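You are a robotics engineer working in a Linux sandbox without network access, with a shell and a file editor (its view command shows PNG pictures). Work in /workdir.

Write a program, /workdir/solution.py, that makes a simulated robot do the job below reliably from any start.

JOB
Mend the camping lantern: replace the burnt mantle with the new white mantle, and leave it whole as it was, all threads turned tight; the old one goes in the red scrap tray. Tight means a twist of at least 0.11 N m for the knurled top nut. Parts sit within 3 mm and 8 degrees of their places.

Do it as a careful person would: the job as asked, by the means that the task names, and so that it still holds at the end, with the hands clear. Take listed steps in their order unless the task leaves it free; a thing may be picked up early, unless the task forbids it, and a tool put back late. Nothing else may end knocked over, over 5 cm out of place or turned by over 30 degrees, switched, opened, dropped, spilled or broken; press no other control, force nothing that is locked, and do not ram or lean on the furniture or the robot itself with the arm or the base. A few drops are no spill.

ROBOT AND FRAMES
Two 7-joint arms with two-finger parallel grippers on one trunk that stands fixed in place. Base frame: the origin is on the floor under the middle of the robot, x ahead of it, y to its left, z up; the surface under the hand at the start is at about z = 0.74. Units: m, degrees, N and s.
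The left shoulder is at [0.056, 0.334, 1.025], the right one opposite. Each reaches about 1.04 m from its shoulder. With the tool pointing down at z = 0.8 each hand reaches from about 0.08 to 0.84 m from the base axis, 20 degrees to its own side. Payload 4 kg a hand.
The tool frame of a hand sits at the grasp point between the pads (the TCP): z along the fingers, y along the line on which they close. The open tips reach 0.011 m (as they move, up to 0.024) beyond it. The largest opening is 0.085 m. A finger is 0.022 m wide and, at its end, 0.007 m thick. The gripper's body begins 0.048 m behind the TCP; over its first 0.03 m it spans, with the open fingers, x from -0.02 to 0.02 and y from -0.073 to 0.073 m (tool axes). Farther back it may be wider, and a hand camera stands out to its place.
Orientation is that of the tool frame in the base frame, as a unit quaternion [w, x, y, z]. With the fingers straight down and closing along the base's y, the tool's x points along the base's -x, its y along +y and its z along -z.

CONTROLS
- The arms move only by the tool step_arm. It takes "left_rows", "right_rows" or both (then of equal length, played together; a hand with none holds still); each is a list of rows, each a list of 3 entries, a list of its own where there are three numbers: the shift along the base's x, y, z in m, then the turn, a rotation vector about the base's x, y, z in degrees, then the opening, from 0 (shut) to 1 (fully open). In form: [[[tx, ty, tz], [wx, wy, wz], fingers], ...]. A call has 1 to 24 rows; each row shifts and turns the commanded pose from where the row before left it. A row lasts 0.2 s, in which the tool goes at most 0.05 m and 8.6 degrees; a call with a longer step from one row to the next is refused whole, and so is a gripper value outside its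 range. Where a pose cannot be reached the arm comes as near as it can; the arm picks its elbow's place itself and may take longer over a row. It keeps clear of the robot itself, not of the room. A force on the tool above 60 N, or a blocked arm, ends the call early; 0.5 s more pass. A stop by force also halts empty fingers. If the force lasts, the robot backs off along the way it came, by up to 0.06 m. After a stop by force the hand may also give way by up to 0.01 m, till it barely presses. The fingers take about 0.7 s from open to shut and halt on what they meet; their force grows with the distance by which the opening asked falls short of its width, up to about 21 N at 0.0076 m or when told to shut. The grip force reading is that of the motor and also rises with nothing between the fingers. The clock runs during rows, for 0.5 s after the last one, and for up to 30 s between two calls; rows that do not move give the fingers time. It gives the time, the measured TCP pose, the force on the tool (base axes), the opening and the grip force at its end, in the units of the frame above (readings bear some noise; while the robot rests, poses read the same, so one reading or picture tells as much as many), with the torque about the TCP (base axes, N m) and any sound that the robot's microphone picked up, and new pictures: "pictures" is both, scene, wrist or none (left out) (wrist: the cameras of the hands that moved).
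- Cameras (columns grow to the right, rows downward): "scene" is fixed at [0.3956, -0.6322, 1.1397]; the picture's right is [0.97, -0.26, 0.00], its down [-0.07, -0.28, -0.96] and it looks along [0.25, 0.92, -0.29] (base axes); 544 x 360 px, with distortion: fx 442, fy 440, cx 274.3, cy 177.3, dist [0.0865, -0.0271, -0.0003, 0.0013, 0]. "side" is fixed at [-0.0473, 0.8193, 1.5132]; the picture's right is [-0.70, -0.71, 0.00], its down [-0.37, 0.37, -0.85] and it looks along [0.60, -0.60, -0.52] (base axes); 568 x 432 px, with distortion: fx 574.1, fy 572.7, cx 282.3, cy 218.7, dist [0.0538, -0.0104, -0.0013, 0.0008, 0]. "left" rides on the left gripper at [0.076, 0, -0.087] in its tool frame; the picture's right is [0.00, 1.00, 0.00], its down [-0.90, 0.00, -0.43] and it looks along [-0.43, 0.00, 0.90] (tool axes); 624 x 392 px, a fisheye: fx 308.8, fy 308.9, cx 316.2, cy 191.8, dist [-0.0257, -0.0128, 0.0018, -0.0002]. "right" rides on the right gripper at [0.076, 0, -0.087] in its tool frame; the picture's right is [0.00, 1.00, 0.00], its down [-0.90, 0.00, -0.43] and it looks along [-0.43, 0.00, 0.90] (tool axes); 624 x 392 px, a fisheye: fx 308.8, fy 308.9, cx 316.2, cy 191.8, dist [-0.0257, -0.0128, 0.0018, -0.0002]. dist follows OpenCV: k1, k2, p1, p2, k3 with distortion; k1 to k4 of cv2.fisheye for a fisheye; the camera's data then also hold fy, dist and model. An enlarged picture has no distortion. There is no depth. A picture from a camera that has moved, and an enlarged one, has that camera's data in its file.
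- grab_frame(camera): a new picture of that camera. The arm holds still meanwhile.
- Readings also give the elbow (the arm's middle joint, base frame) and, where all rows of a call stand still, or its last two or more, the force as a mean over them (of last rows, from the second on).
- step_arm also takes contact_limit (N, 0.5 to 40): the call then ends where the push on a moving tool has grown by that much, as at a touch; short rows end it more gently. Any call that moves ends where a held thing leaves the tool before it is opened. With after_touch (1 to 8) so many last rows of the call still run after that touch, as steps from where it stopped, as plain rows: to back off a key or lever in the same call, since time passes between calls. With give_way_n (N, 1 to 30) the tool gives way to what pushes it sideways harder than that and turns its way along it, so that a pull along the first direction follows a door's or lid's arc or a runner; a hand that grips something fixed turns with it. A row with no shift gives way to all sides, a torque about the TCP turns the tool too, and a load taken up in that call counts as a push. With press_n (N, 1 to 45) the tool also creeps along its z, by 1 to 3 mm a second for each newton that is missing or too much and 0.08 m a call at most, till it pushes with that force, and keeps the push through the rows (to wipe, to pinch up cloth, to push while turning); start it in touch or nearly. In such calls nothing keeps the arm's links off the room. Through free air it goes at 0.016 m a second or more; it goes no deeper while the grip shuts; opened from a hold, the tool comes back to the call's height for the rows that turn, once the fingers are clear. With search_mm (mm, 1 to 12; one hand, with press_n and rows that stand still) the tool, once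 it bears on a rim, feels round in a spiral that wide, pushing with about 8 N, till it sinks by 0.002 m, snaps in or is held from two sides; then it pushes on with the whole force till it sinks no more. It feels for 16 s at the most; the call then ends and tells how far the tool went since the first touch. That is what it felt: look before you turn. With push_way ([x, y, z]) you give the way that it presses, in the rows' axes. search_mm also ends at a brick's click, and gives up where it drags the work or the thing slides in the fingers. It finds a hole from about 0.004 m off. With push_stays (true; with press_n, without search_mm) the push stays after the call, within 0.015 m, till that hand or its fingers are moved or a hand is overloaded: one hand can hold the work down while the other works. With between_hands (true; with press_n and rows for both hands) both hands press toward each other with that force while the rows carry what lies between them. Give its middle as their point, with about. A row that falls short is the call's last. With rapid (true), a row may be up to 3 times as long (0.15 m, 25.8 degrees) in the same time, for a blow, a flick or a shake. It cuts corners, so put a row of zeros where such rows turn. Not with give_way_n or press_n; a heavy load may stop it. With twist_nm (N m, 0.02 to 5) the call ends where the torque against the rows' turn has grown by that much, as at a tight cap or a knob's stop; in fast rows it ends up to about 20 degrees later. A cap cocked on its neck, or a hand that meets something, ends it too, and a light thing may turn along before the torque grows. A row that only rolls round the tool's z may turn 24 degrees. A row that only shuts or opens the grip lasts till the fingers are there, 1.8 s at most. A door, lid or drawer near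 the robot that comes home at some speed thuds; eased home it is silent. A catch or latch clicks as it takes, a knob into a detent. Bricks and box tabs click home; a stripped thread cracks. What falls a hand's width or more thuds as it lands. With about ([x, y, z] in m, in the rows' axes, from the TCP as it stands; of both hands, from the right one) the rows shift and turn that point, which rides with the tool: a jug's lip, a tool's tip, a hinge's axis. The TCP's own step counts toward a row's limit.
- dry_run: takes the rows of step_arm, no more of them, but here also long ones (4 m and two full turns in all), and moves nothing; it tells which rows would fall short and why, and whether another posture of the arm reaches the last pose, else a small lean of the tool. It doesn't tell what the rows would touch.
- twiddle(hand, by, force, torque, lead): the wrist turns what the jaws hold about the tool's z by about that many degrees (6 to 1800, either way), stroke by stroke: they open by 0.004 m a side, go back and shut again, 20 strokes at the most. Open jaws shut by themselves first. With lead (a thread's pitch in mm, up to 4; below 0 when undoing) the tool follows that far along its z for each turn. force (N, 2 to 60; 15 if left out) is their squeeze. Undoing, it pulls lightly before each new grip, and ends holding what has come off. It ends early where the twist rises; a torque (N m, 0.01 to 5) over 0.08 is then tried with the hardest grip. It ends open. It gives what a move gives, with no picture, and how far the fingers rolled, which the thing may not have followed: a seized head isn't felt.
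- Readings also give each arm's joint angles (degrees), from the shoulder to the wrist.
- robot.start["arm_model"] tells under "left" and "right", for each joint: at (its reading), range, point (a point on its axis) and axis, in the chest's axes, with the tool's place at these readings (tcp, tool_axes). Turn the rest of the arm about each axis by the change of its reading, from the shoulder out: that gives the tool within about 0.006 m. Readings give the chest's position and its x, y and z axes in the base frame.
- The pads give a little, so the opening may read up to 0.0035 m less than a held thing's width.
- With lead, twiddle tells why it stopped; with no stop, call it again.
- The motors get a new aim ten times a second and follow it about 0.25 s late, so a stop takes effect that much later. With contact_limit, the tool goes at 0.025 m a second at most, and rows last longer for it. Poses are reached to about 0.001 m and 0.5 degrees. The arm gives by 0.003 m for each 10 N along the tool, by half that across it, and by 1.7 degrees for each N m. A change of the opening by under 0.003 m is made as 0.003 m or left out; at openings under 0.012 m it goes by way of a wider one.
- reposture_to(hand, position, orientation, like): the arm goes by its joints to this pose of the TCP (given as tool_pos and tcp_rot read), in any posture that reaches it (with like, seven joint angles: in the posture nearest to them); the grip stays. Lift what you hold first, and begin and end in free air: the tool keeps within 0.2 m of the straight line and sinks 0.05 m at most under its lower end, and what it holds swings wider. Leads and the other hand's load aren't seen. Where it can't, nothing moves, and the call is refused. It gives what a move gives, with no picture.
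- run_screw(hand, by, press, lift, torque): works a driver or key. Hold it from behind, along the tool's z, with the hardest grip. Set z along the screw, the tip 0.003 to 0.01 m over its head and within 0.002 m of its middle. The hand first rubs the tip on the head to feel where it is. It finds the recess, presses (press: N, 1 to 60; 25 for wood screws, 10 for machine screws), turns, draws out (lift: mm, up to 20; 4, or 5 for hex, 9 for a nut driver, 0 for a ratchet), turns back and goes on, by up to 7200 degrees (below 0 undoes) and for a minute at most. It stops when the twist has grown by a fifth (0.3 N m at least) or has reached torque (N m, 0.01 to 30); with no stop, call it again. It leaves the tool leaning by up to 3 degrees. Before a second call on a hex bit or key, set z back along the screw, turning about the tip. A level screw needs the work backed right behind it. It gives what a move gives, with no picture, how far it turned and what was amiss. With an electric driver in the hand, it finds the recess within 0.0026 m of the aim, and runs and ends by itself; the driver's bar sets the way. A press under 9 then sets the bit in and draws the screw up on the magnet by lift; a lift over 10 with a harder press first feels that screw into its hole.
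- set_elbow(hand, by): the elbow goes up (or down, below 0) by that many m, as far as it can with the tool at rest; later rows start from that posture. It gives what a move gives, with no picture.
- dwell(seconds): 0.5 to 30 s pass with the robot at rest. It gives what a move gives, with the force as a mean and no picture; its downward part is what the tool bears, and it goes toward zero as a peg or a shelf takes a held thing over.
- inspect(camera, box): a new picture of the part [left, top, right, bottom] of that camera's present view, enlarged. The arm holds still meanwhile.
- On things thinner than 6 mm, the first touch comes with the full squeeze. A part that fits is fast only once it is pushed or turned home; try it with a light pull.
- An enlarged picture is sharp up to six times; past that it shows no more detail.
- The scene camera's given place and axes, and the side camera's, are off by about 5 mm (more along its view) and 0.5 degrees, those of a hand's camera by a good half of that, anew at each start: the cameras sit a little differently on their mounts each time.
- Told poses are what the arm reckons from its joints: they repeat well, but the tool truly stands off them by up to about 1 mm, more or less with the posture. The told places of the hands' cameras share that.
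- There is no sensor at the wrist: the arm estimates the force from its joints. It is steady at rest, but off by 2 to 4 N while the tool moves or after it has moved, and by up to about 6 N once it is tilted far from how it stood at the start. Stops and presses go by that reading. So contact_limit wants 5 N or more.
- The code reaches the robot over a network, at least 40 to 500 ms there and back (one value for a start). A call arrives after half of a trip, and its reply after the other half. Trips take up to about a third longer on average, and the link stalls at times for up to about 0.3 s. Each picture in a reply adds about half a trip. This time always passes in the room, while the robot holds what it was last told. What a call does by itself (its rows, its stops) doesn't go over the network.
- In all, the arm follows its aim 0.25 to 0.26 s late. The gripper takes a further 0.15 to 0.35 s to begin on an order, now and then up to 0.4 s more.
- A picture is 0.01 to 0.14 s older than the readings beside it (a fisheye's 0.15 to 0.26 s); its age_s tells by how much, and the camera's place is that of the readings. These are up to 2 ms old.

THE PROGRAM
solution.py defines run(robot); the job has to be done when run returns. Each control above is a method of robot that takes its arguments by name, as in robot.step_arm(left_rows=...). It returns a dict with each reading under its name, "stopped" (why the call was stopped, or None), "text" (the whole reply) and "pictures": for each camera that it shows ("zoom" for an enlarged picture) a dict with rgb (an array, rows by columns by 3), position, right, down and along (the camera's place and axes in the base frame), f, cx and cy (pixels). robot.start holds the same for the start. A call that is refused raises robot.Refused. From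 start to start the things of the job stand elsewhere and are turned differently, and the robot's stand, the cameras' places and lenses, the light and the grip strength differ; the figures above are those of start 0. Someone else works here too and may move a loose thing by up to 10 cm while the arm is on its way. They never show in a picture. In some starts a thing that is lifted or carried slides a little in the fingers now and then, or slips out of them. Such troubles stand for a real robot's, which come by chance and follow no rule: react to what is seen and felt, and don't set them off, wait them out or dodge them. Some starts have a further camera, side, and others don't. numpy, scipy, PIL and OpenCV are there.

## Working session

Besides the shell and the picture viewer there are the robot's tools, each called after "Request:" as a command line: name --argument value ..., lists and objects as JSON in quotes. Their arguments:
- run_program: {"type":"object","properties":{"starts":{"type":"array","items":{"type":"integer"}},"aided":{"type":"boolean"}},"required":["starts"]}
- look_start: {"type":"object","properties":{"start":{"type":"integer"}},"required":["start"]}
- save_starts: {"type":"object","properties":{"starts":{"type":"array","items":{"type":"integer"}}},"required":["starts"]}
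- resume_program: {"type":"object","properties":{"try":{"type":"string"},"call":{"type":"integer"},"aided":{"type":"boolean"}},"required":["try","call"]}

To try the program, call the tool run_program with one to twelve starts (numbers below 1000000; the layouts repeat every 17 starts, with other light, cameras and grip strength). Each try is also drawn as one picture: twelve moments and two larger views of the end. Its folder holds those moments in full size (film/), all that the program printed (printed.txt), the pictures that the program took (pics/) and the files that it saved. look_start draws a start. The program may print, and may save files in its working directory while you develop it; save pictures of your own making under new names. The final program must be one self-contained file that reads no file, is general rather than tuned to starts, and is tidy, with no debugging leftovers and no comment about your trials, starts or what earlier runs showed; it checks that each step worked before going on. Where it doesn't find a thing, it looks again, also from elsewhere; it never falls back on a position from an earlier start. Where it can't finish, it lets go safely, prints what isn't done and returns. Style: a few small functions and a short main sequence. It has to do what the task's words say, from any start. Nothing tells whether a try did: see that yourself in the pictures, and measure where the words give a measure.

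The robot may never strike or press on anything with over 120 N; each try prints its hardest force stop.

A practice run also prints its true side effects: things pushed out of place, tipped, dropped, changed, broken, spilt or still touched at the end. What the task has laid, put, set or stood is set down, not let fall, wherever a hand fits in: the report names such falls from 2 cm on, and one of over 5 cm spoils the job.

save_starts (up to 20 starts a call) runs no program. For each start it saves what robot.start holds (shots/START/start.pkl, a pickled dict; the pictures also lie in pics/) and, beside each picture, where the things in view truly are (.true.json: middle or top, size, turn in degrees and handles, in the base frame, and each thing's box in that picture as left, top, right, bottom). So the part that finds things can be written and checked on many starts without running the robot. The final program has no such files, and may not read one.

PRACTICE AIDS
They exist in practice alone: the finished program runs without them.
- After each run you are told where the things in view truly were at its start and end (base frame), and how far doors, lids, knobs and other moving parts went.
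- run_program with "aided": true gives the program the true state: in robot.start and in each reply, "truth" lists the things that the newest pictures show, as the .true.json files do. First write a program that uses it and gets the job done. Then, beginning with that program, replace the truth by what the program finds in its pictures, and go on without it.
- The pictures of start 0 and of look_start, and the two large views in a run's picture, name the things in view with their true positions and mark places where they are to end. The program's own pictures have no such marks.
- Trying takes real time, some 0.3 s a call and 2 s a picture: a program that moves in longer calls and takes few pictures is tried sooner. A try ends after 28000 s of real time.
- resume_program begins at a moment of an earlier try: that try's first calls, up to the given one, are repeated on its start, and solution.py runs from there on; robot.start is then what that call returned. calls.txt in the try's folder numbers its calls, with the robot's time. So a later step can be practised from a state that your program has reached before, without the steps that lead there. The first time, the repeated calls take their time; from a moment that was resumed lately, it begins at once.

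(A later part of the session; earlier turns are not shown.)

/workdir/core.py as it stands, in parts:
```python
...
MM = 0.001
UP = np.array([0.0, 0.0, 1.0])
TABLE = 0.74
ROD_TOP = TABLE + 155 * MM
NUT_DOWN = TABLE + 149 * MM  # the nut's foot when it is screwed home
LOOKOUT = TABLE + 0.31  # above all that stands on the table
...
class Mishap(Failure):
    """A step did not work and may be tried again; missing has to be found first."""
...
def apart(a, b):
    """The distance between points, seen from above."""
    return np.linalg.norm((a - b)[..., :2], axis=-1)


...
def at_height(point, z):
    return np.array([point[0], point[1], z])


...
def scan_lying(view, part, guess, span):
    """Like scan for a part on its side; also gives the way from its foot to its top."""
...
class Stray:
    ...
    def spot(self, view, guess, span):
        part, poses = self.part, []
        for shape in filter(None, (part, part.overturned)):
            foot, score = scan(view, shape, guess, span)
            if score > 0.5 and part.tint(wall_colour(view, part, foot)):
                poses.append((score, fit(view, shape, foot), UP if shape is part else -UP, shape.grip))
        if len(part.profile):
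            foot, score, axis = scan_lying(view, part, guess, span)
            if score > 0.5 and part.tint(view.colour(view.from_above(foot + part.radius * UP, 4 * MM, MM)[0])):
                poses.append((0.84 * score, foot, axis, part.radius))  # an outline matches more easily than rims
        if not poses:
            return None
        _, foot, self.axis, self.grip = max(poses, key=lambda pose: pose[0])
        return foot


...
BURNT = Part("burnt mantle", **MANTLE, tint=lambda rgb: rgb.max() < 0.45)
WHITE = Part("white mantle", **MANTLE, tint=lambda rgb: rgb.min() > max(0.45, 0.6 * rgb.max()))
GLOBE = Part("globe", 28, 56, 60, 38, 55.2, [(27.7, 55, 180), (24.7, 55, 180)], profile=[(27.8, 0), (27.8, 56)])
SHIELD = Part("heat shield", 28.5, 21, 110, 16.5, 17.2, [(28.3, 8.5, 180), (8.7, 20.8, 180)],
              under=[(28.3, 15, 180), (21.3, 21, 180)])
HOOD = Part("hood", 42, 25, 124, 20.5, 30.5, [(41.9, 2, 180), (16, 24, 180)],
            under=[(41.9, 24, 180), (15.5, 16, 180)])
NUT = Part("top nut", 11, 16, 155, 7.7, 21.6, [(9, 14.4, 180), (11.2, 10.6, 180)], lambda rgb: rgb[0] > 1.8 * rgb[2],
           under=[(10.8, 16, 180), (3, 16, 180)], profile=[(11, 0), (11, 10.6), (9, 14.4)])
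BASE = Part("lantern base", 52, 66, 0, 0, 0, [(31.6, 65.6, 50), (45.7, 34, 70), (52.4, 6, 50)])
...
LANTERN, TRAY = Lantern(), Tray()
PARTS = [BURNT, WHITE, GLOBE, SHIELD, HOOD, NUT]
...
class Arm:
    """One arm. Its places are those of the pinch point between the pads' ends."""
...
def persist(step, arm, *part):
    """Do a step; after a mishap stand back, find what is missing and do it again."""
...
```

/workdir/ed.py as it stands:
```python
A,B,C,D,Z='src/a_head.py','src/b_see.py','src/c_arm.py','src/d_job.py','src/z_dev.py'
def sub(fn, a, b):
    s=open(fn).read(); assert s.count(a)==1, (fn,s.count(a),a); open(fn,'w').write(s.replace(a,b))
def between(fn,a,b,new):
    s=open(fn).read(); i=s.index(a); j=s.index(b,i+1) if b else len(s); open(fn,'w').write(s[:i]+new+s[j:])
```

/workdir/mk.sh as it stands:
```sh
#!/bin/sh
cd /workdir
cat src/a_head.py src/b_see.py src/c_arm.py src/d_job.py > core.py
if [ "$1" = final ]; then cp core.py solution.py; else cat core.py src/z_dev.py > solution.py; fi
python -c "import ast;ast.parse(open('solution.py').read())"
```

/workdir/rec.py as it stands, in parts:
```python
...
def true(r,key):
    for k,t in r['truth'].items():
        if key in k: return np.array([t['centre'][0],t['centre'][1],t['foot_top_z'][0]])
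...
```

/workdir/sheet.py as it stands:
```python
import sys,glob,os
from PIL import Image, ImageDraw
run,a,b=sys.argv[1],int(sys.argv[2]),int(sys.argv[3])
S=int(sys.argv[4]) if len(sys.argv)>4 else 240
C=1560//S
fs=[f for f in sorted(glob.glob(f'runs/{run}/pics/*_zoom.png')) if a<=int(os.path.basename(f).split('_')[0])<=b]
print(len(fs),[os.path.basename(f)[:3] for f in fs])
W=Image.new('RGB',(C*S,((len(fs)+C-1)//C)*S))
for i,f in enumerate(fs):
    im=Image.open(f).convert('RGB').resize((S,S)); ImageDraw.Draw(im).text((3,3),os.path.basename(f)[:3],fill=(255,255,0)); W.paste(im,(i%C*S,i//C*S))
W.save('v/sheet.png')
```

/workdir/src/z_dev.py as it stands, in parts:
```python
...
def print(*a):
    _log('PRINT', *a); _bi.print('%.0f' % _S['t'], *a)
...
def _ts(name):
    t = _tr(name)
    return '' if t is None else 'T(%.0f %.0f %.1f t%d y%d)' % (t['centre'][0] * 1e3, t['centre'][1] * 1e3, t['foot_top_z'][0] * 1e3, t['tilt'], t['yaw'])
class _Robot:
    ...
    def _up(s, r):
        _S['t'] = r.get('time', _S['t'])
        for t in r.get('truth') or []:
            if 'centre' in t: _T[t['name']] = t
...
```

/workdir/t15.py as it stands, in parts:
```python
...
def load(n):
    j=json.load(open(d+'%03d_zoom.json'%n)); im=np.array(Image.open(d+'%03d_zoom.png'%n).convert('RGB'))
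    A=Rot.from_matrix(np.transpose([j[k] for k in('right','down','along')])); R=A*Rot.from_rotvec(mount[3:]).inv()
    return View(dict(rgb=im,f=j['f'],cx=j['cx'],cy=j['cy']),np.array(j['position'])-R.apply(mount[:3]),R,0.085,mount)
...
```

View /workdir/v/edge.png

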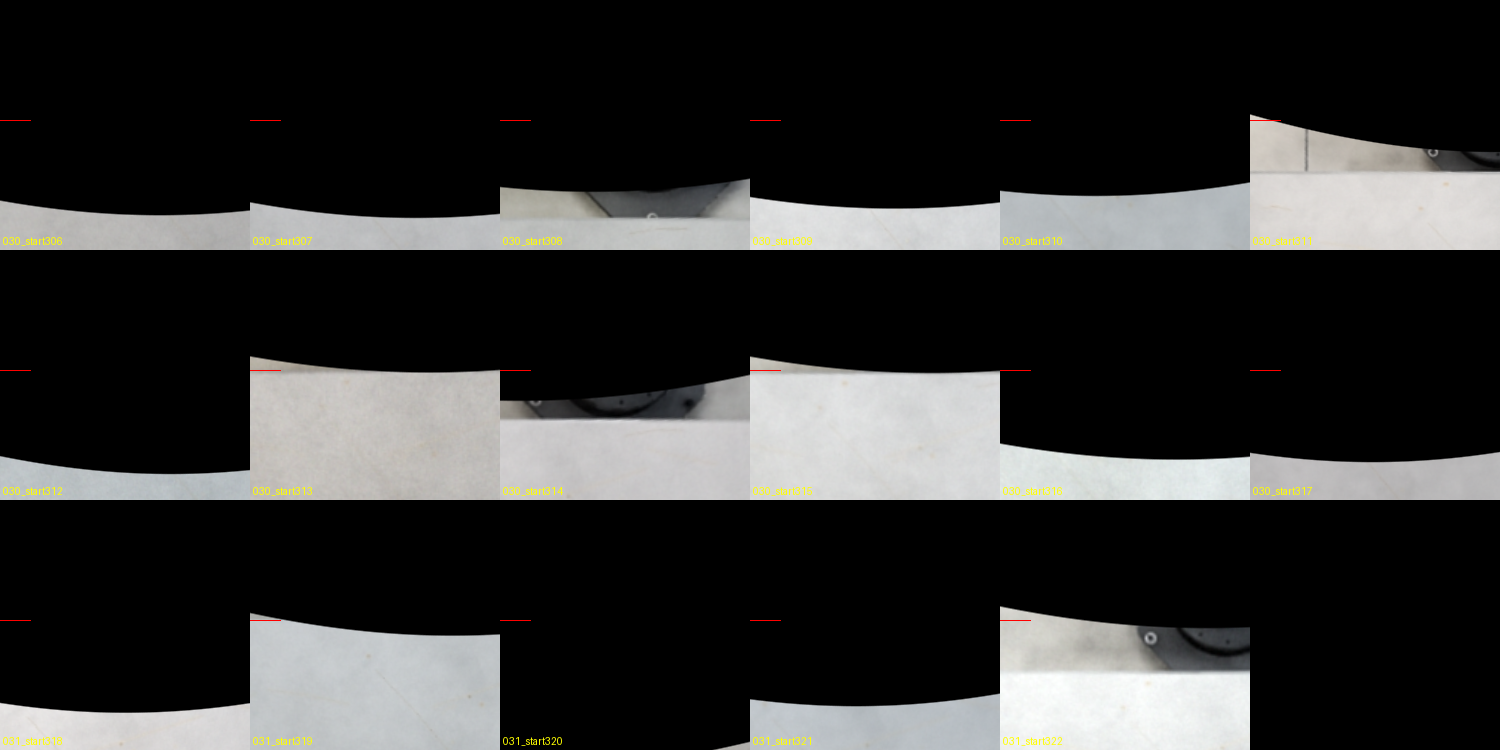

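```bash
cd /workdir && cat > t17.py <<'E'
import json,glob,pickle,numpy as np,types
from core import *
def spot(arm, leaving, wr, wf, lane=0):
    spots = np.array([[x, y, TABLE] for x, y in product(np.arange(0.4, BASE.foot[0] - 0.03, 0.02), np.arange(-0.4, 0.41, 0.02))])
    room = [(BASE, 0.15), (TRAY, 0.17), (WHITE, 0.18)] + [(other, 0.12) for other in PARTS]
    lack = sum(np.maximum(need - apart(spots + [0, arm.side * aside, 0], thing.foot), 0) for thing, need in room if thing is not leaving for aside in {0, lane / 2, lane})
    lack += np.maximum(apart(spots, arm.shoulder) - 0.64, 0)
    return spots[(apart(spots, BASE.foot) + 20 * lack - (wr if len(leaving.profile) else wf) * spots[:, 0]).argmin()]
L=[]
for s in range(17):
    T={}
    for f in glob.glob(f'shots/{s}/pics/*.true.json'):
        for t in json.load(open(f))['things']: T[t['name']]=t.get('centre',t.get('top'))
    L.append(T)
for wr,wf in ((0,0),(1,0),(1,-0.5),(2,-1),(1,-1)):
    out=[]
    for T in L:
        BASE.foot=at_height(T['lantern base'],TABLE); WHITE.foot=at_height(T['white mantle'],TABLE); TRAY.foot=at_height(T['red scrap tray'],TABLE)
        for p in (BURNT,GLOBE,SHIELD,HOOD,NUT): p.foot=at_height(BASE.foot,p.seat)
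        arm=min([types.SimpleNamespace(side=s,shoulder=np.array([.056,.334*s,1.025])) for s in (1,-1)],key=stretch)
        for p in (NUT,HOOD,SHIELD,GLOBE): p.foot=spot(arm,p,wr,wf)
        out.append([*NUT.foot[:2],*GLOBE.foot[:2],apart(NUT.foot,BASE.foot),apart(GLOBE.foot,BASE.foot),apart(HOOD.foot,BASE.foot),apart(SHIELD.foot,BASE.foot)])
    o=np.array(out); print(wr,wf,'nut x %.3f globe x %.3f'%(o[:,0].mean(),o[:,2].mean()),'dist',o[:,4:].mean(0).round(2)); print('  globe',' '.join('%.2f,%.2f'%tuple(r) for r in o[:,2:4])); print('  nut  ',' '.join('%.2f,%.2f'%tuple(r) for r in o[:,:2]))
E
python t17.py
```

```text
0 0 nut x 0.519 globe x 0.461 dist [0.15 0.25 0.18 0.21]
  globe 0.42,0.34 0.48,0.32 0.50,-0.12 0.52,-0.02 0.40,-0.04 0.48,-0.02 0.40,0.26 0.44,0.20 0.40,-0.30 0.48,0.36 0.52,0.36 0.44,0.32 0.46,0.24 0.48,0.36 0.54,0.36 0.46,-0.12 0.42,0.08
  nut   0.54,0.30 0.60,0.26 0.48,0.00 0.46,0.22 0.52,-0.10 0.50,0.10 0.42,0.14 0.56,0.20 0.50,0.00 0.42,0.00 0.64,0.32 0.54,0.24 0.58,0.24 0.60,0.14 0.46,0.14 0.52,0.20 0.48,0.32
1 0 nut x 0.572 globe x 0.515 dist [0.16 0.26 0.16 0.2 ]
  globe 0.44,0.34 0.64,0.40 0.58,0.34 0.54,-0.04 0.52,0.30 0.40,0.32 0.46,-0.04 0.44,0.20 0.56,-0.40 0.46,-0.16 0.52,0.36 0.60,0.40 0.62,0.38 0.48,0.36 0.54,0.34 0.54,0.34 0.42,0.14
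  nut   0.56,0.32 0.64,0.28 0.58,0.22 0.56,0.32 0.52,-0.10 0.52,0.38 0.52,0.34 0.66,0.30 0.56,0.04 0.48,-0.04 0.64,0.32 0.60,0.28 0.62,0.26 0.62,0.10 0.54,0.22 0.54,0.22 0.56,0.40
1 -0.5 nut x 0.572 globe x 0.524 dist [0.16 0.26 0.17 0.21]
  globe 0.46,0.40 0.64,0.40 0.58,0.34 0.52,-0.08 0.52,0.20 0.50,0.10 0.46,-0.04 0.54,0.32 0.56,-0.40 0.46,-0.16 0.42,0.10 0.60,0.40 0.62,0.38 0.52,0.02 0.54,0.34 0.54,0.34 0.42,0.14
  nut   0.56,0.32 0.64,0.28 0.58,0.22 0.56,0.32 0.52,-0.10 0.52,0.38 0.52,0.34 0.66,0.30 0.56,0.04 0.48,-0.04 0.64,0.32 0.60,0.28 0.62,0.26 0.62,0.10 0.54,0.22 0.54,0.22 0.56,0.40
2 -1 nut x 0.573 globe x 0.534 dist [0.16 0.24 0.22 0.24]
  globe 0.46,0.40 0.64,0.40 0.54,-0.08 0.52,0.02 0.52,0.20 0.52,0.08 0.48,-0.08 0.58,0.40 0.56,-0.40 0.46,-0.16 0.52,0.30 0.60,0.40 0.62,0.38 0.54,0.02 0.54,0.34 0.54,0.34 0.44,0.38
  nut   0.56,0.32 0.64,0.28 0.58,0.22 0.56,0.32 0.52,-0.10 0.52,0.38 0.52,0.34 0.66,0.30 0.56,0.04 0.48,-0.04 0.64,0.32 0.60,0.28 0.62,0.26 0.64,0.10 0.54,0.22 0.54,0.22 0.56,0.40
1 -1 nut x 0.572 globe x 0.528 dist [0.16 0.24 0.22 0.24]
  globe 0.46,0.40 0.64,0.40 0.54,-0.08 0.52,0.02 0.52,0.20 0.48,0.02 0.48,-0.08 0.54,0.30 0.56,-0.40 0.46,-0.16 0.52,0.30 0.60,0.40 0.62,0.38 0.52,0.02 0.54,0.34 0.54,0.34 0.44,0.38
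  nut   0.56,0.32 0.64,0.28 0.58,0.22 0.56,0.32 0.52,-0.10 0.52,0.38 0.52,0.34 0.66,0.30 0.56,0.04 0.48,-0.04 0.64,0.32 0.60,0.28 0.62,0.26 0.62,0.10 0.54,0.22 0.54,0.22 0.56,0.40
```

```bash
cd /workdir && cat > e1.py <<'E'
from ed import *
sub(A, "ROD_TOP = TABLE + 155 * MM\n", "GAP_END = 0.2  # the gap between the robot's stand and the table reaches at least to this x\nROD_TOP = TABLE + 155 * MM\n")
sub(B, """            foot, score, axis = scan_lying(view, part, guess, span)
""", """            foot, score, axis = scan_lying(view, part, at_height(guess, TABLE), span)
            if foot[0] < GAP_END:  # a part that has lodged there lies lower
                foot, score, axis = scan_lying(view, part, foot - 13 * MM * UP, 14 * MM)
""")
E
python e1.py && ./mk.sh final && diff keep_final_v2.py solution.py; cp solution.py keep_final_v3.py
cat > gen2.py <<'E'
model=[l for l in open('src/e_setup.py') if l.startswith('_ARM_MODEL')][0]
s=open('core.py').read()+open('src/z_dev.py').read()+model+'''
def _run0(robot):
    robot._up(robot._r.grab_frame(camera='scene'))
    r = robot._r.dwell(seconds=0.5); st = dict(robot._r.start); st.update(r)
    st['pictures'] = {h: robot._r.grab_frame(camera=h)['pictures'][h] for h in ('left', 'right')}
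    st.setdefault('arm_model', _ARM_MODEL); robot.start = st
    arm, helper = Arm(robot, 'left'), Arm(robot, 'right')
    arm.helper, helper.helper = helper, arm
    BASE.foot = np.array([.567, .043, TABLE]); TRAY.foot = np.array([.739, .076, TABLE])
    WHITE.foot = at_height(BASE.foot, WHITE.seat); BURNT.foot = at_height(TRAY.foot, TRAY.floor)
    SHIELD.foot = np.array([.501, .18, TABLE]); HOOD.foot = np.array([.423, .086, TABLE]); NUT.foot = np.array([.521, -.1, TABLE])
    GLOBE.foot = np.array([.40, -.04, TABLE])
    _bi.print('before', _ts('globe'))
    try: persist(_first, arm, GLOBE)
    except Failure as f: _bi.print('FAIL', f)
    robot._up(robot._r.grab_frame(camera='scene')); _bi.print('after', _ts('globe'))
def _first(arm, part):
    if not _S.get(part.name): _S[part.name] = 1; raise Mishap('test', part)
'''
open('solution.py','w').write(s)
E
python gen2.py
```

```text
17a18
> GAP_END = 0.2  # the gap between the robot's stand and the table reaches at least to this x
315c316,318
<             foot, score, axis = scan_lying(view, part, guess, span)
---
>             foot, score, axis = scan_lying(view, part, at_height(guess, TABLE), span)
>             if foot[0] < GAP_END:  # a part that has lodged there lies lower
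>                 foot, score, axis = scan_lying(view, part, foot - 13 * MM * UP, 14 * MM)
```

Request:
resume_program --try "031_start429" --call 216 --aided true

```text
start 429: the program ran to its end; ended at 669 s after 60 calls; force stops 0; side effects: none; picture: runs/032_start429/film.png
truly, at the start (base frame, m): lantern base middle [0.567, 0.043, 0.818], turned -24.0 degrees; white mantle middle [0.705, -0.045, 0.758], turned -26.0 degrees; lantern globe middle [0.567, 0.043, 0.828], turned -24.0 degrees; heat shield middle [0.567, 0.043, 0.86], turned -24.0 degrees; lantern hood middle [0.567, 0.043, 0.876], turned -24.0 degrees; knurled top nut middle [0.567, 0.043, 0.897], turned -24.0 degrees; burnt mantle middle [0.567, 0.043, 0.824], turned -24.0 degrees; red scrap tray top [0.739, 0.076, 0.744], turned 72.0 degrees
truly, at the end (base frame, m): lantern base middle [0.567, 0.043, 0.818], turned -24.0 degrees; white mantle middle [0.568, 0.043, 0.824], turned -23.0 degrees; lantern globe middle [0.525, 0.303, 0.768], turned 106.0 degrees; heat shield middle [0.501, 0.18, 0.75], turned -24.0 degrees; lantern hood middle [0.423, 0.086, 0.752], turned -25.0 degrees; knurled top nut middle [0.521, -0.1, 0.748], turned 69.0 degrees; burnt mantle middle [0.741, 0.078, 0.762], turned -24.0 degrees; red scrap tray top [0.739, 0.076, 0.744], turned 72.0 degrees
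before T(180 67 729.0 t90 y0)
512 Trying again: test.
after T(525 303 740.0 t0 y106)
```

```bash
cd /workdir && ./mk.sh final && cut -c1-170 runs/032_start429/log.txt | head -50
```

```text
   0  512.2 PRINT Trying again: test.
   0  512.2 leave_tank 
   5  518.2 find_again globe
   5  518.2 find_lantern 
   8  523.1   spot lantern base span 20 sc 0.88 [568.9  43.6 740. ] d [1.9 0.6] err [1.9 0.6] T(567 43 740.0 t0 y-24) 
   9  523.1   spot globe span 7 sc 0.11 None   T(180 67 729.0 t90 y0) 
   9  523.1 search globe
  18  527.5   spot globe span 110 sc 0.83 [184.  68. 727.] d [-56. 108.] err [4. 1.] T(180 67 729.0 t90 y0) [-0. -1.  0.]
  20  574.7   spot globe span 14 sc 0.59 [183.  69. 727.] d [-1.  1.] err [3. 2.] T(180 67 729.0 t90 y0) [0. 1. 0.]
  20  574.7 shift_stray globe
  20  574.7   turn yaw 0
  20  574.7 pinch_stray globe
  29  600.5   stop left [520.9 299.2 776.2] [-2.2, -0.5, 0.2] stopped in row 18 (left hand): the force on the to 
  31  603.9 search globe
  35  609.1   spot globe span 110 sc 0.89 [523. 302. 740.] d [3. 2.] err [-1.  2.] T(524 300 734.0 t90 y0) [0. 1. 0.]
  37  618.8   spot globe span 14 sc 0.90 [525. 304. 740.] d [2. 2.] err [1. 4.] T(524 300 734.0 t90 y0) [0. 1. 0.]
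  37  618.8 roll_stray globe
  37  618.8 pinch_stray globe
  47  648.5   stop left [525.1 313.4 780.1] [-0.9, 0.6, 2.5] stopped in row 15 (left hand): the force on the to 
  49  651.9 search globe
  53  659.3   spot globe span 110 sc 0.38 [525.4 304.2 740. ] d [0.4 0.2] err [0.4 1.2] T(525 303 740.0 t0 y106) [0. 0. 1.]
  55  668.5   spot globe span 14 sc 0.35 [525.9 305.5 740. ] d [0.5 1.3] err [0.9 2.5] T(525 303 740.0 t0 y106) [0. 0. 1.]
  55  668.5 END nutT(521 -100 740.0 t0 y69) hoodT(423 86 740.0 t0 y-25) shieldT(501 180 740.0 t0 y-24) globeT(525 303 740.0 t0 y106) burntT(741 78 744.0 t0 y-24) whiteT(5
```

```bash
cd /workdir && cmp solution.py keep_final_v3.py && cmp solution.py core.py && echo "final v3 in place" && awk 'length>120' solution.py | wc -l && grep -c "truth\|pickle\|open(" solution.py
```

```text
final v3 in place
0
0
```

Request:
run_program --starts '[510,512,514,515,517,518,520,521,523,524,525,526]' --aided false

```text
start 510: the program ran to its end; ended at 832 s after 345 calls; force stops 0; side effects: none; picture: runs/033_start510/film.png
truly, at the start (base frame, m): lantern base middle [0.604, 0.16, 0.818], turned -125.0 degrees; white mantle middle [0.527, -0.077, 0.758], turned 105.0 degrees; lantern globe middle [0.604, 0.16, 0.828], turned -125.0 degrees; heat shield middle [0.604, 0.16, 0.86], turned -125.0 degrees; lantern hood middle [0.604, 0.16, 0.876], turned -125.0 degrees; knurled top nut middle [0.604, 0.16, 0.897], turned -125.0 degrees; burnt mantle middle [0.604, 0.16, 0.824], turned -125.0 degrees; red scrap tray top [0.69, -0.07, 0.744], turned -90.0 degrees; red scrap tray middle [0.69, -0.07, 0.752], turned -90.0 degrees
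truly, at the end (base frame, m): lantern base middle [0.605, 0.16, 0.818], turned -125.0 degrees; white mantle middle [0.605, 0.16, 0.824], turned 105.0 degrees; lantern globe middle [0.606, 0.16, 0.828], turned -125.0 degrees; heat shield middle [0.606, 0.16, 0.86], turned -125.0 degrees; lantern hood middle [0.605, 0.16, 0.876], turned -125.0 degrees; knurled top nut middle [0.605, 0.16, 0.897], turned -45.0 degrees; burnt mantle middle [0.69, -0.073, 0.762], turned -125.0 degrees; red scrap tray top [0.69, -0.07, 0.744], turned -90.0 degrees
The lantern is mended.

start 512: the program ran to its end; ended at 926 s after 340 calls; force stops 0; side effects: none; picture: runs/033_start512/film.png
truly, at the start (base frame, m): lantern base middle [0.615, 0.065, 0.818], turned -103.0 degrees; white mantle middle [0.729, 0.08, 0.758], turned 66.0 degrees; lantern globe middle [0.615, 0.065, 0.828], turned -103.0 degrees; heat shield middle [0.615, 0.065, 0.86], turned -103.0 degrees; lantern hood middle [0.615, 0.065, 0.876], turned -103.0 degrees; knurled top nut middle [0.615, 0.065, 0.897], turned -103.0 degrees; burnt mantle middle [0.615, 0.065, 0.824], turned -103.0 degrees; red scrap tray top [0.775, -0.061, 0.744], turned -106.0 degrees; red scrap tray middle [0.775, -0.061, 0.752], turned -106.0 degrees
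truly, at the end (base frame, m): lantern base middle [0.615, 0.065, 0.818], turned -103.0 degrees; white mantle middle [0.615, 0.065, 0.824], turned 65.0 degrees; lantern globe middle [0.614, 0.065, 0.828], turned -104.0 degrees; heat shield middle [0.615, 0.065, 0.86], turned -104.0 degrees; lantern hood middle [0.615, 0.065, 0.876], turned -97.0 degrees; knurled top nut middle [0.615, 0.065, 0.897], turned 100.0 degrees; burnt mantle middle [0.777, -0.063, 0.762], turned -104.0 degrees; red scrap tray top [0.775, -0.061, 0.744], turned -106.0 degrees
The lantern is mended.

start 514: the program ran to its end; ended at 884 s after 326 calls; force stops 0; side effects: none; picture: runs/033_start514/film.png
truly, at the start (base frame, m): lantern base middle [0.567, 0.043, 0.818], turned -24.0 degrees; white mantle middle [0.705, -0.045, 0.758], turned -26.0 degrees; lantern globe middle [0.567, 0.043, 0.828], turned -24.0 degrees; heat shield middle [0.567, 0.043, 0.86], turned -24.0 degrees; lantern hood middle [0.567, 0.043, 0.876], turned -24.0 degrees; knurled top nut middle [0.567, 0.043, 0.897], turned -24.0 degrees; burnt mantle middle [0.567, 0.043, 0.824], turned -24.0 degrees; red scrap tray top [0.739, 0.076, 0.744], turned 72.0 degrees; red scrap tray middle [0.739, 0.076, 0.752], turned 72.0 degrees
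truly, at the end (base frame, m): lantern base middle [0.567, 0.043, 0.818], turned -25.0 degrees; white mantle middle [0.567, 0.044, 0.824], turned -21.0 degrees; lantern globe middle [0.567, 0.043, 0.828], turned -19.0 degrees; heat shield middle [0.567, 0.042, 0.86], turned -23.0 degrees; lantern hood middle [0.566, 0.043, 0.876], turned -23.0 degrees; knurled top nut middle [0.567, 0.043, 0.897], turned 9.0 degrees; burnt mantle middle [0.741, 0.077, 0.762], turned -24.0 degrees; red scrap tray top [0.739, 0.076, 0.744], turned 72.0 degrees
The lantern is mended.

start 515: the program ran to its end; ended at 871 s after 358 calls; force stops 0; side effects: none; picture: runs/033_start515/film.png
truly, at the start (base frame, m): lantern base middle [0.567, 0.235, 0.818], turned -174.0 degrees; white mantle middle [0.694, 0.197, 0.758], turned -49.0 degrees; lantern globe middle [0.567, 0.235, 0.828], turned -174.0 degrees; heat shield middle [0.567, 0.235, 0.86], turned -174.0 degrees; lantern hood middle [0.567, 0.235, 0.876], turned -174.0 degrees; knurled top nut middle [0.567, 0.235, 0.897], turned -174.0 degrees; burnt mantle middle [0.567, 0.235, 0.824], turned -174.0 degrees; red scrap tray top [0.65, -0.02, 0.744], turned -8.0 degrees; red scrap tray middle [0.65, -0.02, 0.752], turned -8.0 degrees; lantern leaflet middle [0.882, 0.331, 0.873], turned -94.0 degrees
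truly, at the end (base frame, m): lantern base middle [0.567, 0.236, 0.818], turned -174.0 degrees; white mantle middle [0.568, 0.235, 0.824], turned -54.0 degrees; lantern globe middle [0.567, 0.236, 0.828], turned -174.0 degrees; heat shield middle [0.568, 0.235, 0.86], turned -174.0 degrees; lantern hood middle [0.568, 0.235, 0.876], turned -175.0 degrees; knurled top nut middle [0.567, 0.236, 0.897], turned -172.0 degrees; burnt mantle middle [0.654, -0.022, 0.762], turned -175.0 degrees; red scrap tray top [0.65, -0.02, 0.744], turned -8.0 degrees
Trying again: the hand met something on its way to the top nut.
The lantern is mended.

start 517: the program ran to its end; ended at 948 s after 334 calls; force stops 0; side effects: none; picture: runs/033_start517/film.png
truly, at the start (base frame, m): lantern base middle [0.703, 0.148, 0.818], turned -49.0 degrees; white mantle middle [0.452, 0.009, 0.758], turned -120.0 degrees; lantern globe middle [0.703, 0.148, 0.828], turned -49.0 degrees; heat shield middle [0.703, 0.148, 0.86], turned -49.0 degrees; lantern hood middle [0.703, 0.148, 0.876], turned -49.0 degrees; knurled top nut middle [0.703, 0.148, 0.897], turned -49.0 degrees; burnt mantle middle [0.703, 0.148, 0.824], turned -49.0 degrees; red scrap tray top [0.69, -0.12, 0.744], turned -90.0 degrees; red scrap tray middle [0.69, -0.12, 0.752], turned -90.0 degrees
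truly, at the end (base frame, m): lantern base middle [0.704, 0.148, 0.818], turned -48.0 degrees; white mantle middle [0.704, 0.148, 0.824], turned -120.0 degrees; lantern globe middle [0.703, 0.148, 0.828], turned -49.0 degrees; heat shield middle [0.704, 0.148, 0.86], turned -46.0 degrees; lantern hood middle [0.703, 0.148, 0.876], turned -53.0 degrees; knurled top nut middle [0.704, 0.148, 0.897], turned 6.0 degrees; burnt mantle middle [0.692, -0.121, 0.762], turned -53.0 degrees; red scrap tray top [0.69, -0.12, 0.744], turned -90.0 degrees
The lantern is mended.

start 518: the program ran to its end; ended at 1017 s after 391 calls; force stops 0; side effects: none; picture: runs/033_start518/film.png
truly, at the start (base frame, m): lantern base middle [0.605, -0.112, 0.818], turned -82.0 degrees; white mantle middle [0.565, -0.218, 0.758], turned -66.0 degrees; lantern globe middle [0.605, -0.112, 0.828], turned -82.0 degrees; heat shield middle [0.605, -0.112, 0.86], turned -82.0 degrees; lantern hood middle [0.605, -0.112, 0.876], turned -82.0 degrees; knurled top nut middle [0.605, -0.112, 0.897], turned -82.0 degrees; burnt mantle middle [0.605, -0.112, 0.824], turned -82.0 degrees; red scrap tray top [0.74, -0.22, 0.744], turned -90.0 degrees
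truly, at the end (base frame, m): lantern base middle [0.605, -0.112, 0.818], turned -82.0 degrees; white mantle middle [0.605, -0.113, 0.824], turned -67.0 degrees; lantern globe middle [0.605, -0.112, 0.828], turned -76.0 degrees; heat shield middle [0.606, -0.112, 0.86], turned -39.0 degrees; lantern hood middle [0.605, -0.112, 0.876], turned -82.0 degrees; knurled top nut middle [0.605, -0.112, 0.897], turned -71.0 degrees; burnt mantle middle [0.743, -0.223, 0.762], turned -83.0 degrees; red scrap tray top [0.74, -0.22, 0.744], turned -90.0 degrees
Trying again: the globe slid in the fingers.
Trying again: the heat shield is not where it was.
Trying again: the heat shield slipped out of the fingers.
The lantern is mended.

start 520: the program ran to its end; ended at 1007 s after 356 calls; force stops 0; side effects: none; picture: runs/033_start520/film.png
truly, at the start (base frame, m): lantern base middle [0.675, 0.174, 0.818], turned -106.0 degrees; white mantle middle [0.504, -0.063, 0.758], turned -25.0 degrees; lantern globe middle [0.675, 0.174, 0.828], turned -106.0 degrees; heat shield middle [0.675, 0.174, 0.86], turned -106.0 degrees; lantern hood middle [0.675, 0.174, 0.876], turned -106.0 degrees; knurled top nut middle [0.675, 0.174, 0.897], turned -106.0 degrees; burnt mantle middle [0.675, 0.174, 0.824], turned -106.0 degrees; red scrap tray top [0.645, 0.004, 0.744], turned 3.0 degrees; red scrap tray middle [0.645, 0.004, 0.752], turned 3.0 degrees
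truly, at the end (base frame, m): lantern base middle [0.675, 0.174, 0.818], turned -106.0 degrees; white mantle middle [0.676, 0.174, 0.824], turned -25.0 degrees; lantern globe middle [0.675, 0.174, 0.828], turned -105.0 degrees; heat shield middle [0.676, 0.174, 0.86], turned -104.0 degrees; lantern hood middle [0.676, 0.174, 0.876], turned -107.0 degrees; knurled top nut middle [0.675, 0.174, 0.897], turned 24.0 degrees; burnt mantle middle [0.648, 0.006, 0.762], turned -105.0 degrees; red scrap tray top [0.645, 0.004, 0.744], turned 3.0 degrees
The lantern is mended.

start 521: the program ran to its end; ended at 964 s after 334 calls; force stops 0; side effects: none; picture: runs/033_start521/film.png
truly, at the start (base frame, m): lantern base middle [0.649, 0.128, 0.818], turned -55.0 degrees; white mantle middle [0.448, -0.007, 0.758], turned -131.0 degrees; lantern globe middle [0.649, 0.128, 0.828], turned -55.0 degrees; heat shield middle [0.649, 0.128, 0.86], turned -55.0 degrees; lantern hood middle [0.649, 0.128, 0.876], turned -55.0 degrees; knurled top nut middle [0.649, 0.128, 0.897], turned -55.0 degrees; burnt mantle middle [0.649, 0.128, 0.824], turned -55.0 degrees; red scrap tray top [0.69, -0.12, 0.744], turned -90.0 degrees
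truly, at the end (base frame, m): lantern base middle [0.649, 0.128, 0.818], turned -55.0 degrees; white mantle middle [0.649, 0.128, 0.824], turned -131.0 degrees; lantern globe middle [0.65, 0.127, 0.828], turned -55.0 degrees; heat shield middle [0.65, 0.128, 0.86], turned -54.0 degrees; lantern hood middle [0.65, 0.128, 0.876], turned -53.0 degrees; knurled top nut middle [0.649, 0.128, 0.897], turned 69.0 degrees; burnt mantle middle [0.693, -0.12, 0.762], turned -53.0 degrees; red scrap tray top [0.69, -0.12, 0.744], turned -90.0 degrees
The lantern is mended.

start 523: the program ran to its end; ended at 1128 s after 413 calls; force stops 0; side effects: none; picture: runs/033_start523/film.png
truly, at the start (base frame, m): lantern base middle [0.736, 0.213, 0.818], turned -88.0 degrees; white mantle middle [0.656, 0.317, 0.758], turned -113.0 degrees; lantern globe middle [0.736, 0.213, 0.828], turned -88.0 degrees; heat shield middle [0.736, 0.213, 0.86], turned -88.0 degrees; lantern hood middle [0.736, 0.213, 0.876], turned -88.0 degrees; knurled top nut middle [0.736, 0.213, 0.897], turned -88.0 degrees; burnt mantle middle [0.736, 0.213, 0.824], turned -88.0 degrees; red scrap tray top [0.69, -0.07, 0.744], turned -90.0 degrees; red scrap tray middle [0.69, -0.07, 0.752], turned -90.0 degrees
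truly, at the end (base frame, m): lantern base middle [0.736, 0.215, 0.818], turned -89.0 degrees; white mantle middle [0.735, 0.215, 0.824], turned -118.0 degrees; lantern globe middle [0.735, 0.215, 0.828], turned -89.0 degrees; heat shield middle [0.735, 0.215, 0.86], turned -92.0 degrees; lantern hood middle [0.735, 0.215, 0.876], turned -98.0 degrees; knurled top nut middle [0.736, 0.215, 0.897], turned -122.0 degrees; burnt mantle middle [0.692, -0.07, 0.762], turned -98.0 degrees; red scrap tray top [0.69, -0.07, 0.744], turned -90.0 degrees
Trying again: the top nut slipped out of the fingers.
Trying again: the heat shield slid in the fingers.
The lantern is mended.

start 524: the program ran to its end; ended at 1004 s after 389 calls; force stops 0; side effects: none; picture: runs/033_start524/film.png
truly, at the start (base frame, m): lantern base middle [0.589, 0.063, 0.818], turned -26.0 degrees; white mantle middle [0.465, -0.074, 0.758], turned -101.0 degrees; lantern globe middle [0.589, 0.063, 0.828], turned -26.0 degrees; lantern hood middle [0.589, 0.063, 0.876], turned -26.0 degrees; knurled top nut middle [0.589, 0.063, 0.897], turned -26.0 degrees; burnt mantle middle [0.589, 0.063, 0.824], turned -26.0 degrees; red scrap tray top [0.69, -0.12, 0.744], turned -90.0 degrees; red scrap tray middle [0.69, -0.12, 0.752], turned -90.0 degrees
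truly, at the end (base frame, m): lantern base middle [0.589, 0.063, 0.818], turned -26.0 degrees; white mantle middle [0.589, 0.063, 0.824], turned -101.0 degrees; lantern globe middle [0.59, 0.063, 0.828], turned -23.0 degrees; lantern hood middle [0.59, 0.063, 0.876], turned -7.0 degrees; knurled top nut middle [0.589, 0.063, 0.897], turned 18.0 degrees; burnt mantle middle [0.674, -0.116, 0.762], turned -16.0 degrees; red scrap tray top [0.69, -0.12, 0.744], turned -90.0 degrees
Trying again: the hood slipped out of the fingers.
Trying again: the globe slipped out of the fingers.
Trying again: the burnt mantle slipped out of the fingers.
The lantern is mended.

start 525: the program ran to its end; ended at 926 s after 346 calls; force stops 0; side effects: none; picture: runs/033_start525/film.png
truly, at the start (base frame, m): lantern base middle [0.582, 0.06, 0.818], turned -21.0 degrees; white mantle middle [0.751, 0.039, 0.758], turned -27.0 degrees; lantern globe middle [0.582, 0.06, 0.828], turned -21.0 degrees; heat shield middle [0.582, 0.06, 0.86], turned -21.0 degrees; lantern hood middle [0.582, 0.06, 0.876], turned -21.0 degrees; knurled top nut middle [0.582, 0.06, 0.897], turned -21.0 degrees; burnt mantle middle [0.582, 0.06, 0.824], turned -21.0 degrees; red scrap tray top [0.639, -0.151, 0.744], turned 117.0 degrees; red scrap tray middle [0.639, -0.151, 0.752], turned 117.0 degrees
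truly, at the end (base frame, m): lantern base middle [0.583, 0.06, 0.818], turned -22.0 degrees; white mantle middle [0.583, 0.06, 0.824], turned -26.0 degrees; lantern globe middle [0.582, 0.06, 0.828], turned -21.0 degrees; heat shield middle [0.583, 0.059, 0.86], turned -22.0 degrees; lantern hood middle [0.582, 0.059, 0.876], turned -22.0 degrees; knurled top nut middle [0.583, 0.06, 0.897], turned 21.0 degrees; burnt mantle middle [0.641, -0.153, 0.762], turned -22.0 degrees; red scrap tray top [0.639, -0.151, 0.744], turned 117.0 degrees
The lantern is mended.

start 526: the program ran to its end; ended at 1085 s after 460 calls; force stops 0; side effects: none; picture: runs/033_start526/film.png
truly, at the start (base frame, m): lantern base middle [0.62, 0.26, 0.818], turned -104.0 degrees; white mantle middle [0.606, 0.113, 0.758], turned -28.0 degrees; lantern globe middle [0.62, 0.26, 0.828], turned -104.0 degrees; heat shield middle [0.62, 0.26, 0.86], turned -104.0 degrees; lantern hood middle [0.62, 0.26, 0.876], turned -104.0 degrees; knurled top nut middle [0.62, 0.26, 0.897], turned -104.0 degrees; burnt mantle middle [0.62, 0.26, 0.824], turned -104.0 degrees; red scrap tray top [0.661, -0.089, 0.744], turned -166.0 degrees; red scrap tray middle [0.661, -0.089, 0.752], turned -166.0 degrees
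truly, at the end (base frame, m): lantern base middle [0.621, 0.26, 0.818], turned -104.0 degrees; white mantle middle [0.622, 0.26, 0.824], turned -24.0 degrees; lantern globe middle [0.621, 0.26, 0.828], turned -105.0 degrees; heat shield middle [0.621, 0.261, 0.86], turned -111.0 degrees; lantern hood middle [0.622, 0.261, 0.876], turned -99.0 degrees; knurled top nut middle [0.621, 0.26, 0.897], turned 77.0 degrees; burnt mantle middle [0.664, -0.089, 0.762], turned -112.0 degrees; red scrap tray top [0.661, -0.089, 0.744], turned -166.0 degrees
Trying again: the burnt mantle slipped out of the fingers.
The lantern is mended.
```

```bash
cd /workdir && cmp solution.py keep_final_v3.py && cmp solution.py runs/033_start524/solution.py && echo "final v3 in place" && python sheet.py 033_start524 312 352 220 && cp v/sheet.png v/s524.png && python sheet.py 033_start515 285 335 220 && cp v/sheet.png v/s515.png
```

```text
final v3 in place
12 ['315', '319', '322', '325', '329', '330', '336', '340', '343', '345', '348', '349']
14 ['286', '289', '290', '296', '300', '312', '313', '316', '318', '323', '326', '328', '331', '332']
```

View /workdir/v/s524.png

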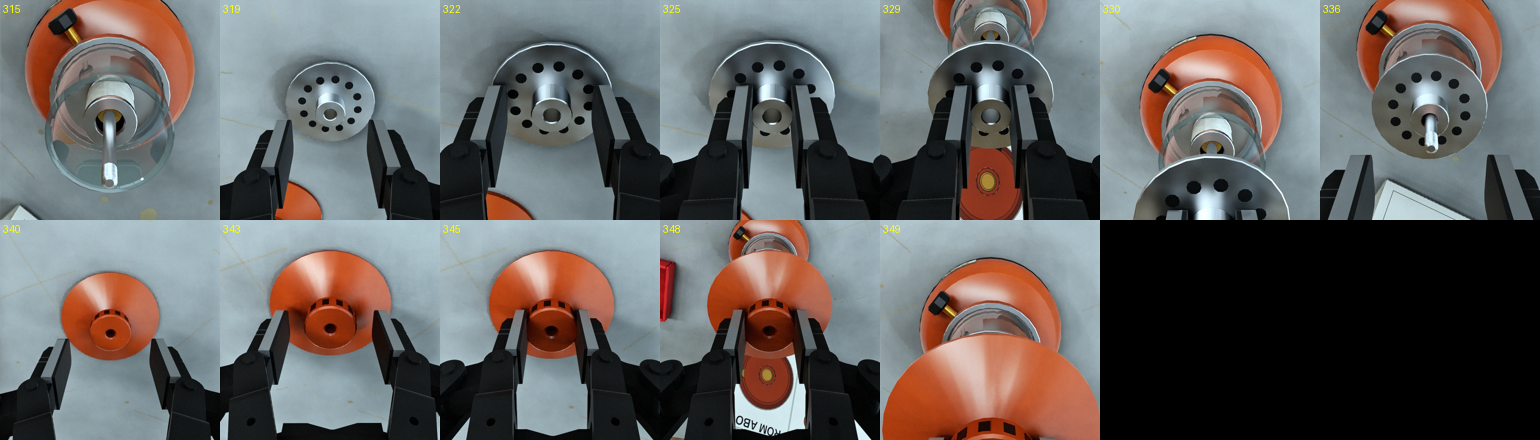

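View /workdir/v/s515.png

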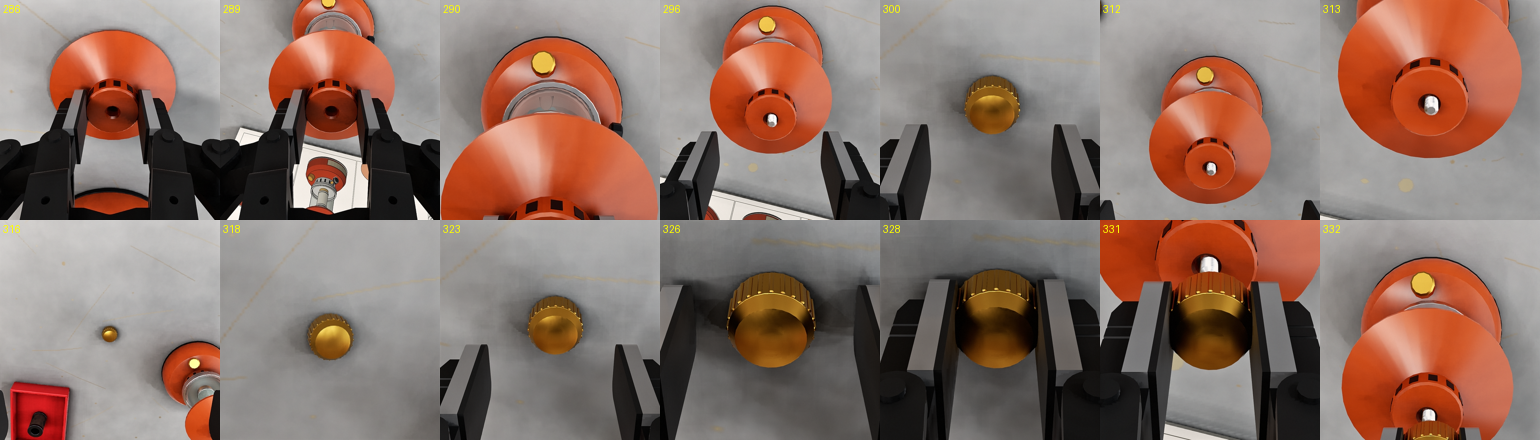

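```bash
cd /workdir && cmp solution.py keep_final_v3.py && echo same_as_final && python3 -m py_compile solution.py && echo compiles && wc -l solution.py && ls -d runs/033_* | head -20 && for f in runs/033_*/solution.py; do cmp solution.py "$f" && echo "same as $f"; done; grep -nE "open\(|pickle|truth|imwrite|np\.load|\.save\(" solution.py
```

```text
same_as_final
compiles
998 solution.py
runs/033_start510
runs/033_start512
runs/033_start514
runs/033_start515
runs/033_start517
runs/033_start518
runs/033_start520
runs/033_start521
runs/033_start523
runs/033_start524
runs/033_start525
runs/033_start526
same as runs/033_start510/solution.py
same as runs/033_start512/solution.py
same as runs/033_start514/solution.py
same as runs/033_start515/solution.py
same as runs/033_start517/solution.py
same as runs/033_start518/solution.py
same as runs/033_start520/solution.py
same as runs/033_start521/solution.py
same as runs/033_start523/solution.py
same as runs/033_start524/solution.py
same as runs/033_start525/solution.py
same as runs/033_start526/solution.py
```

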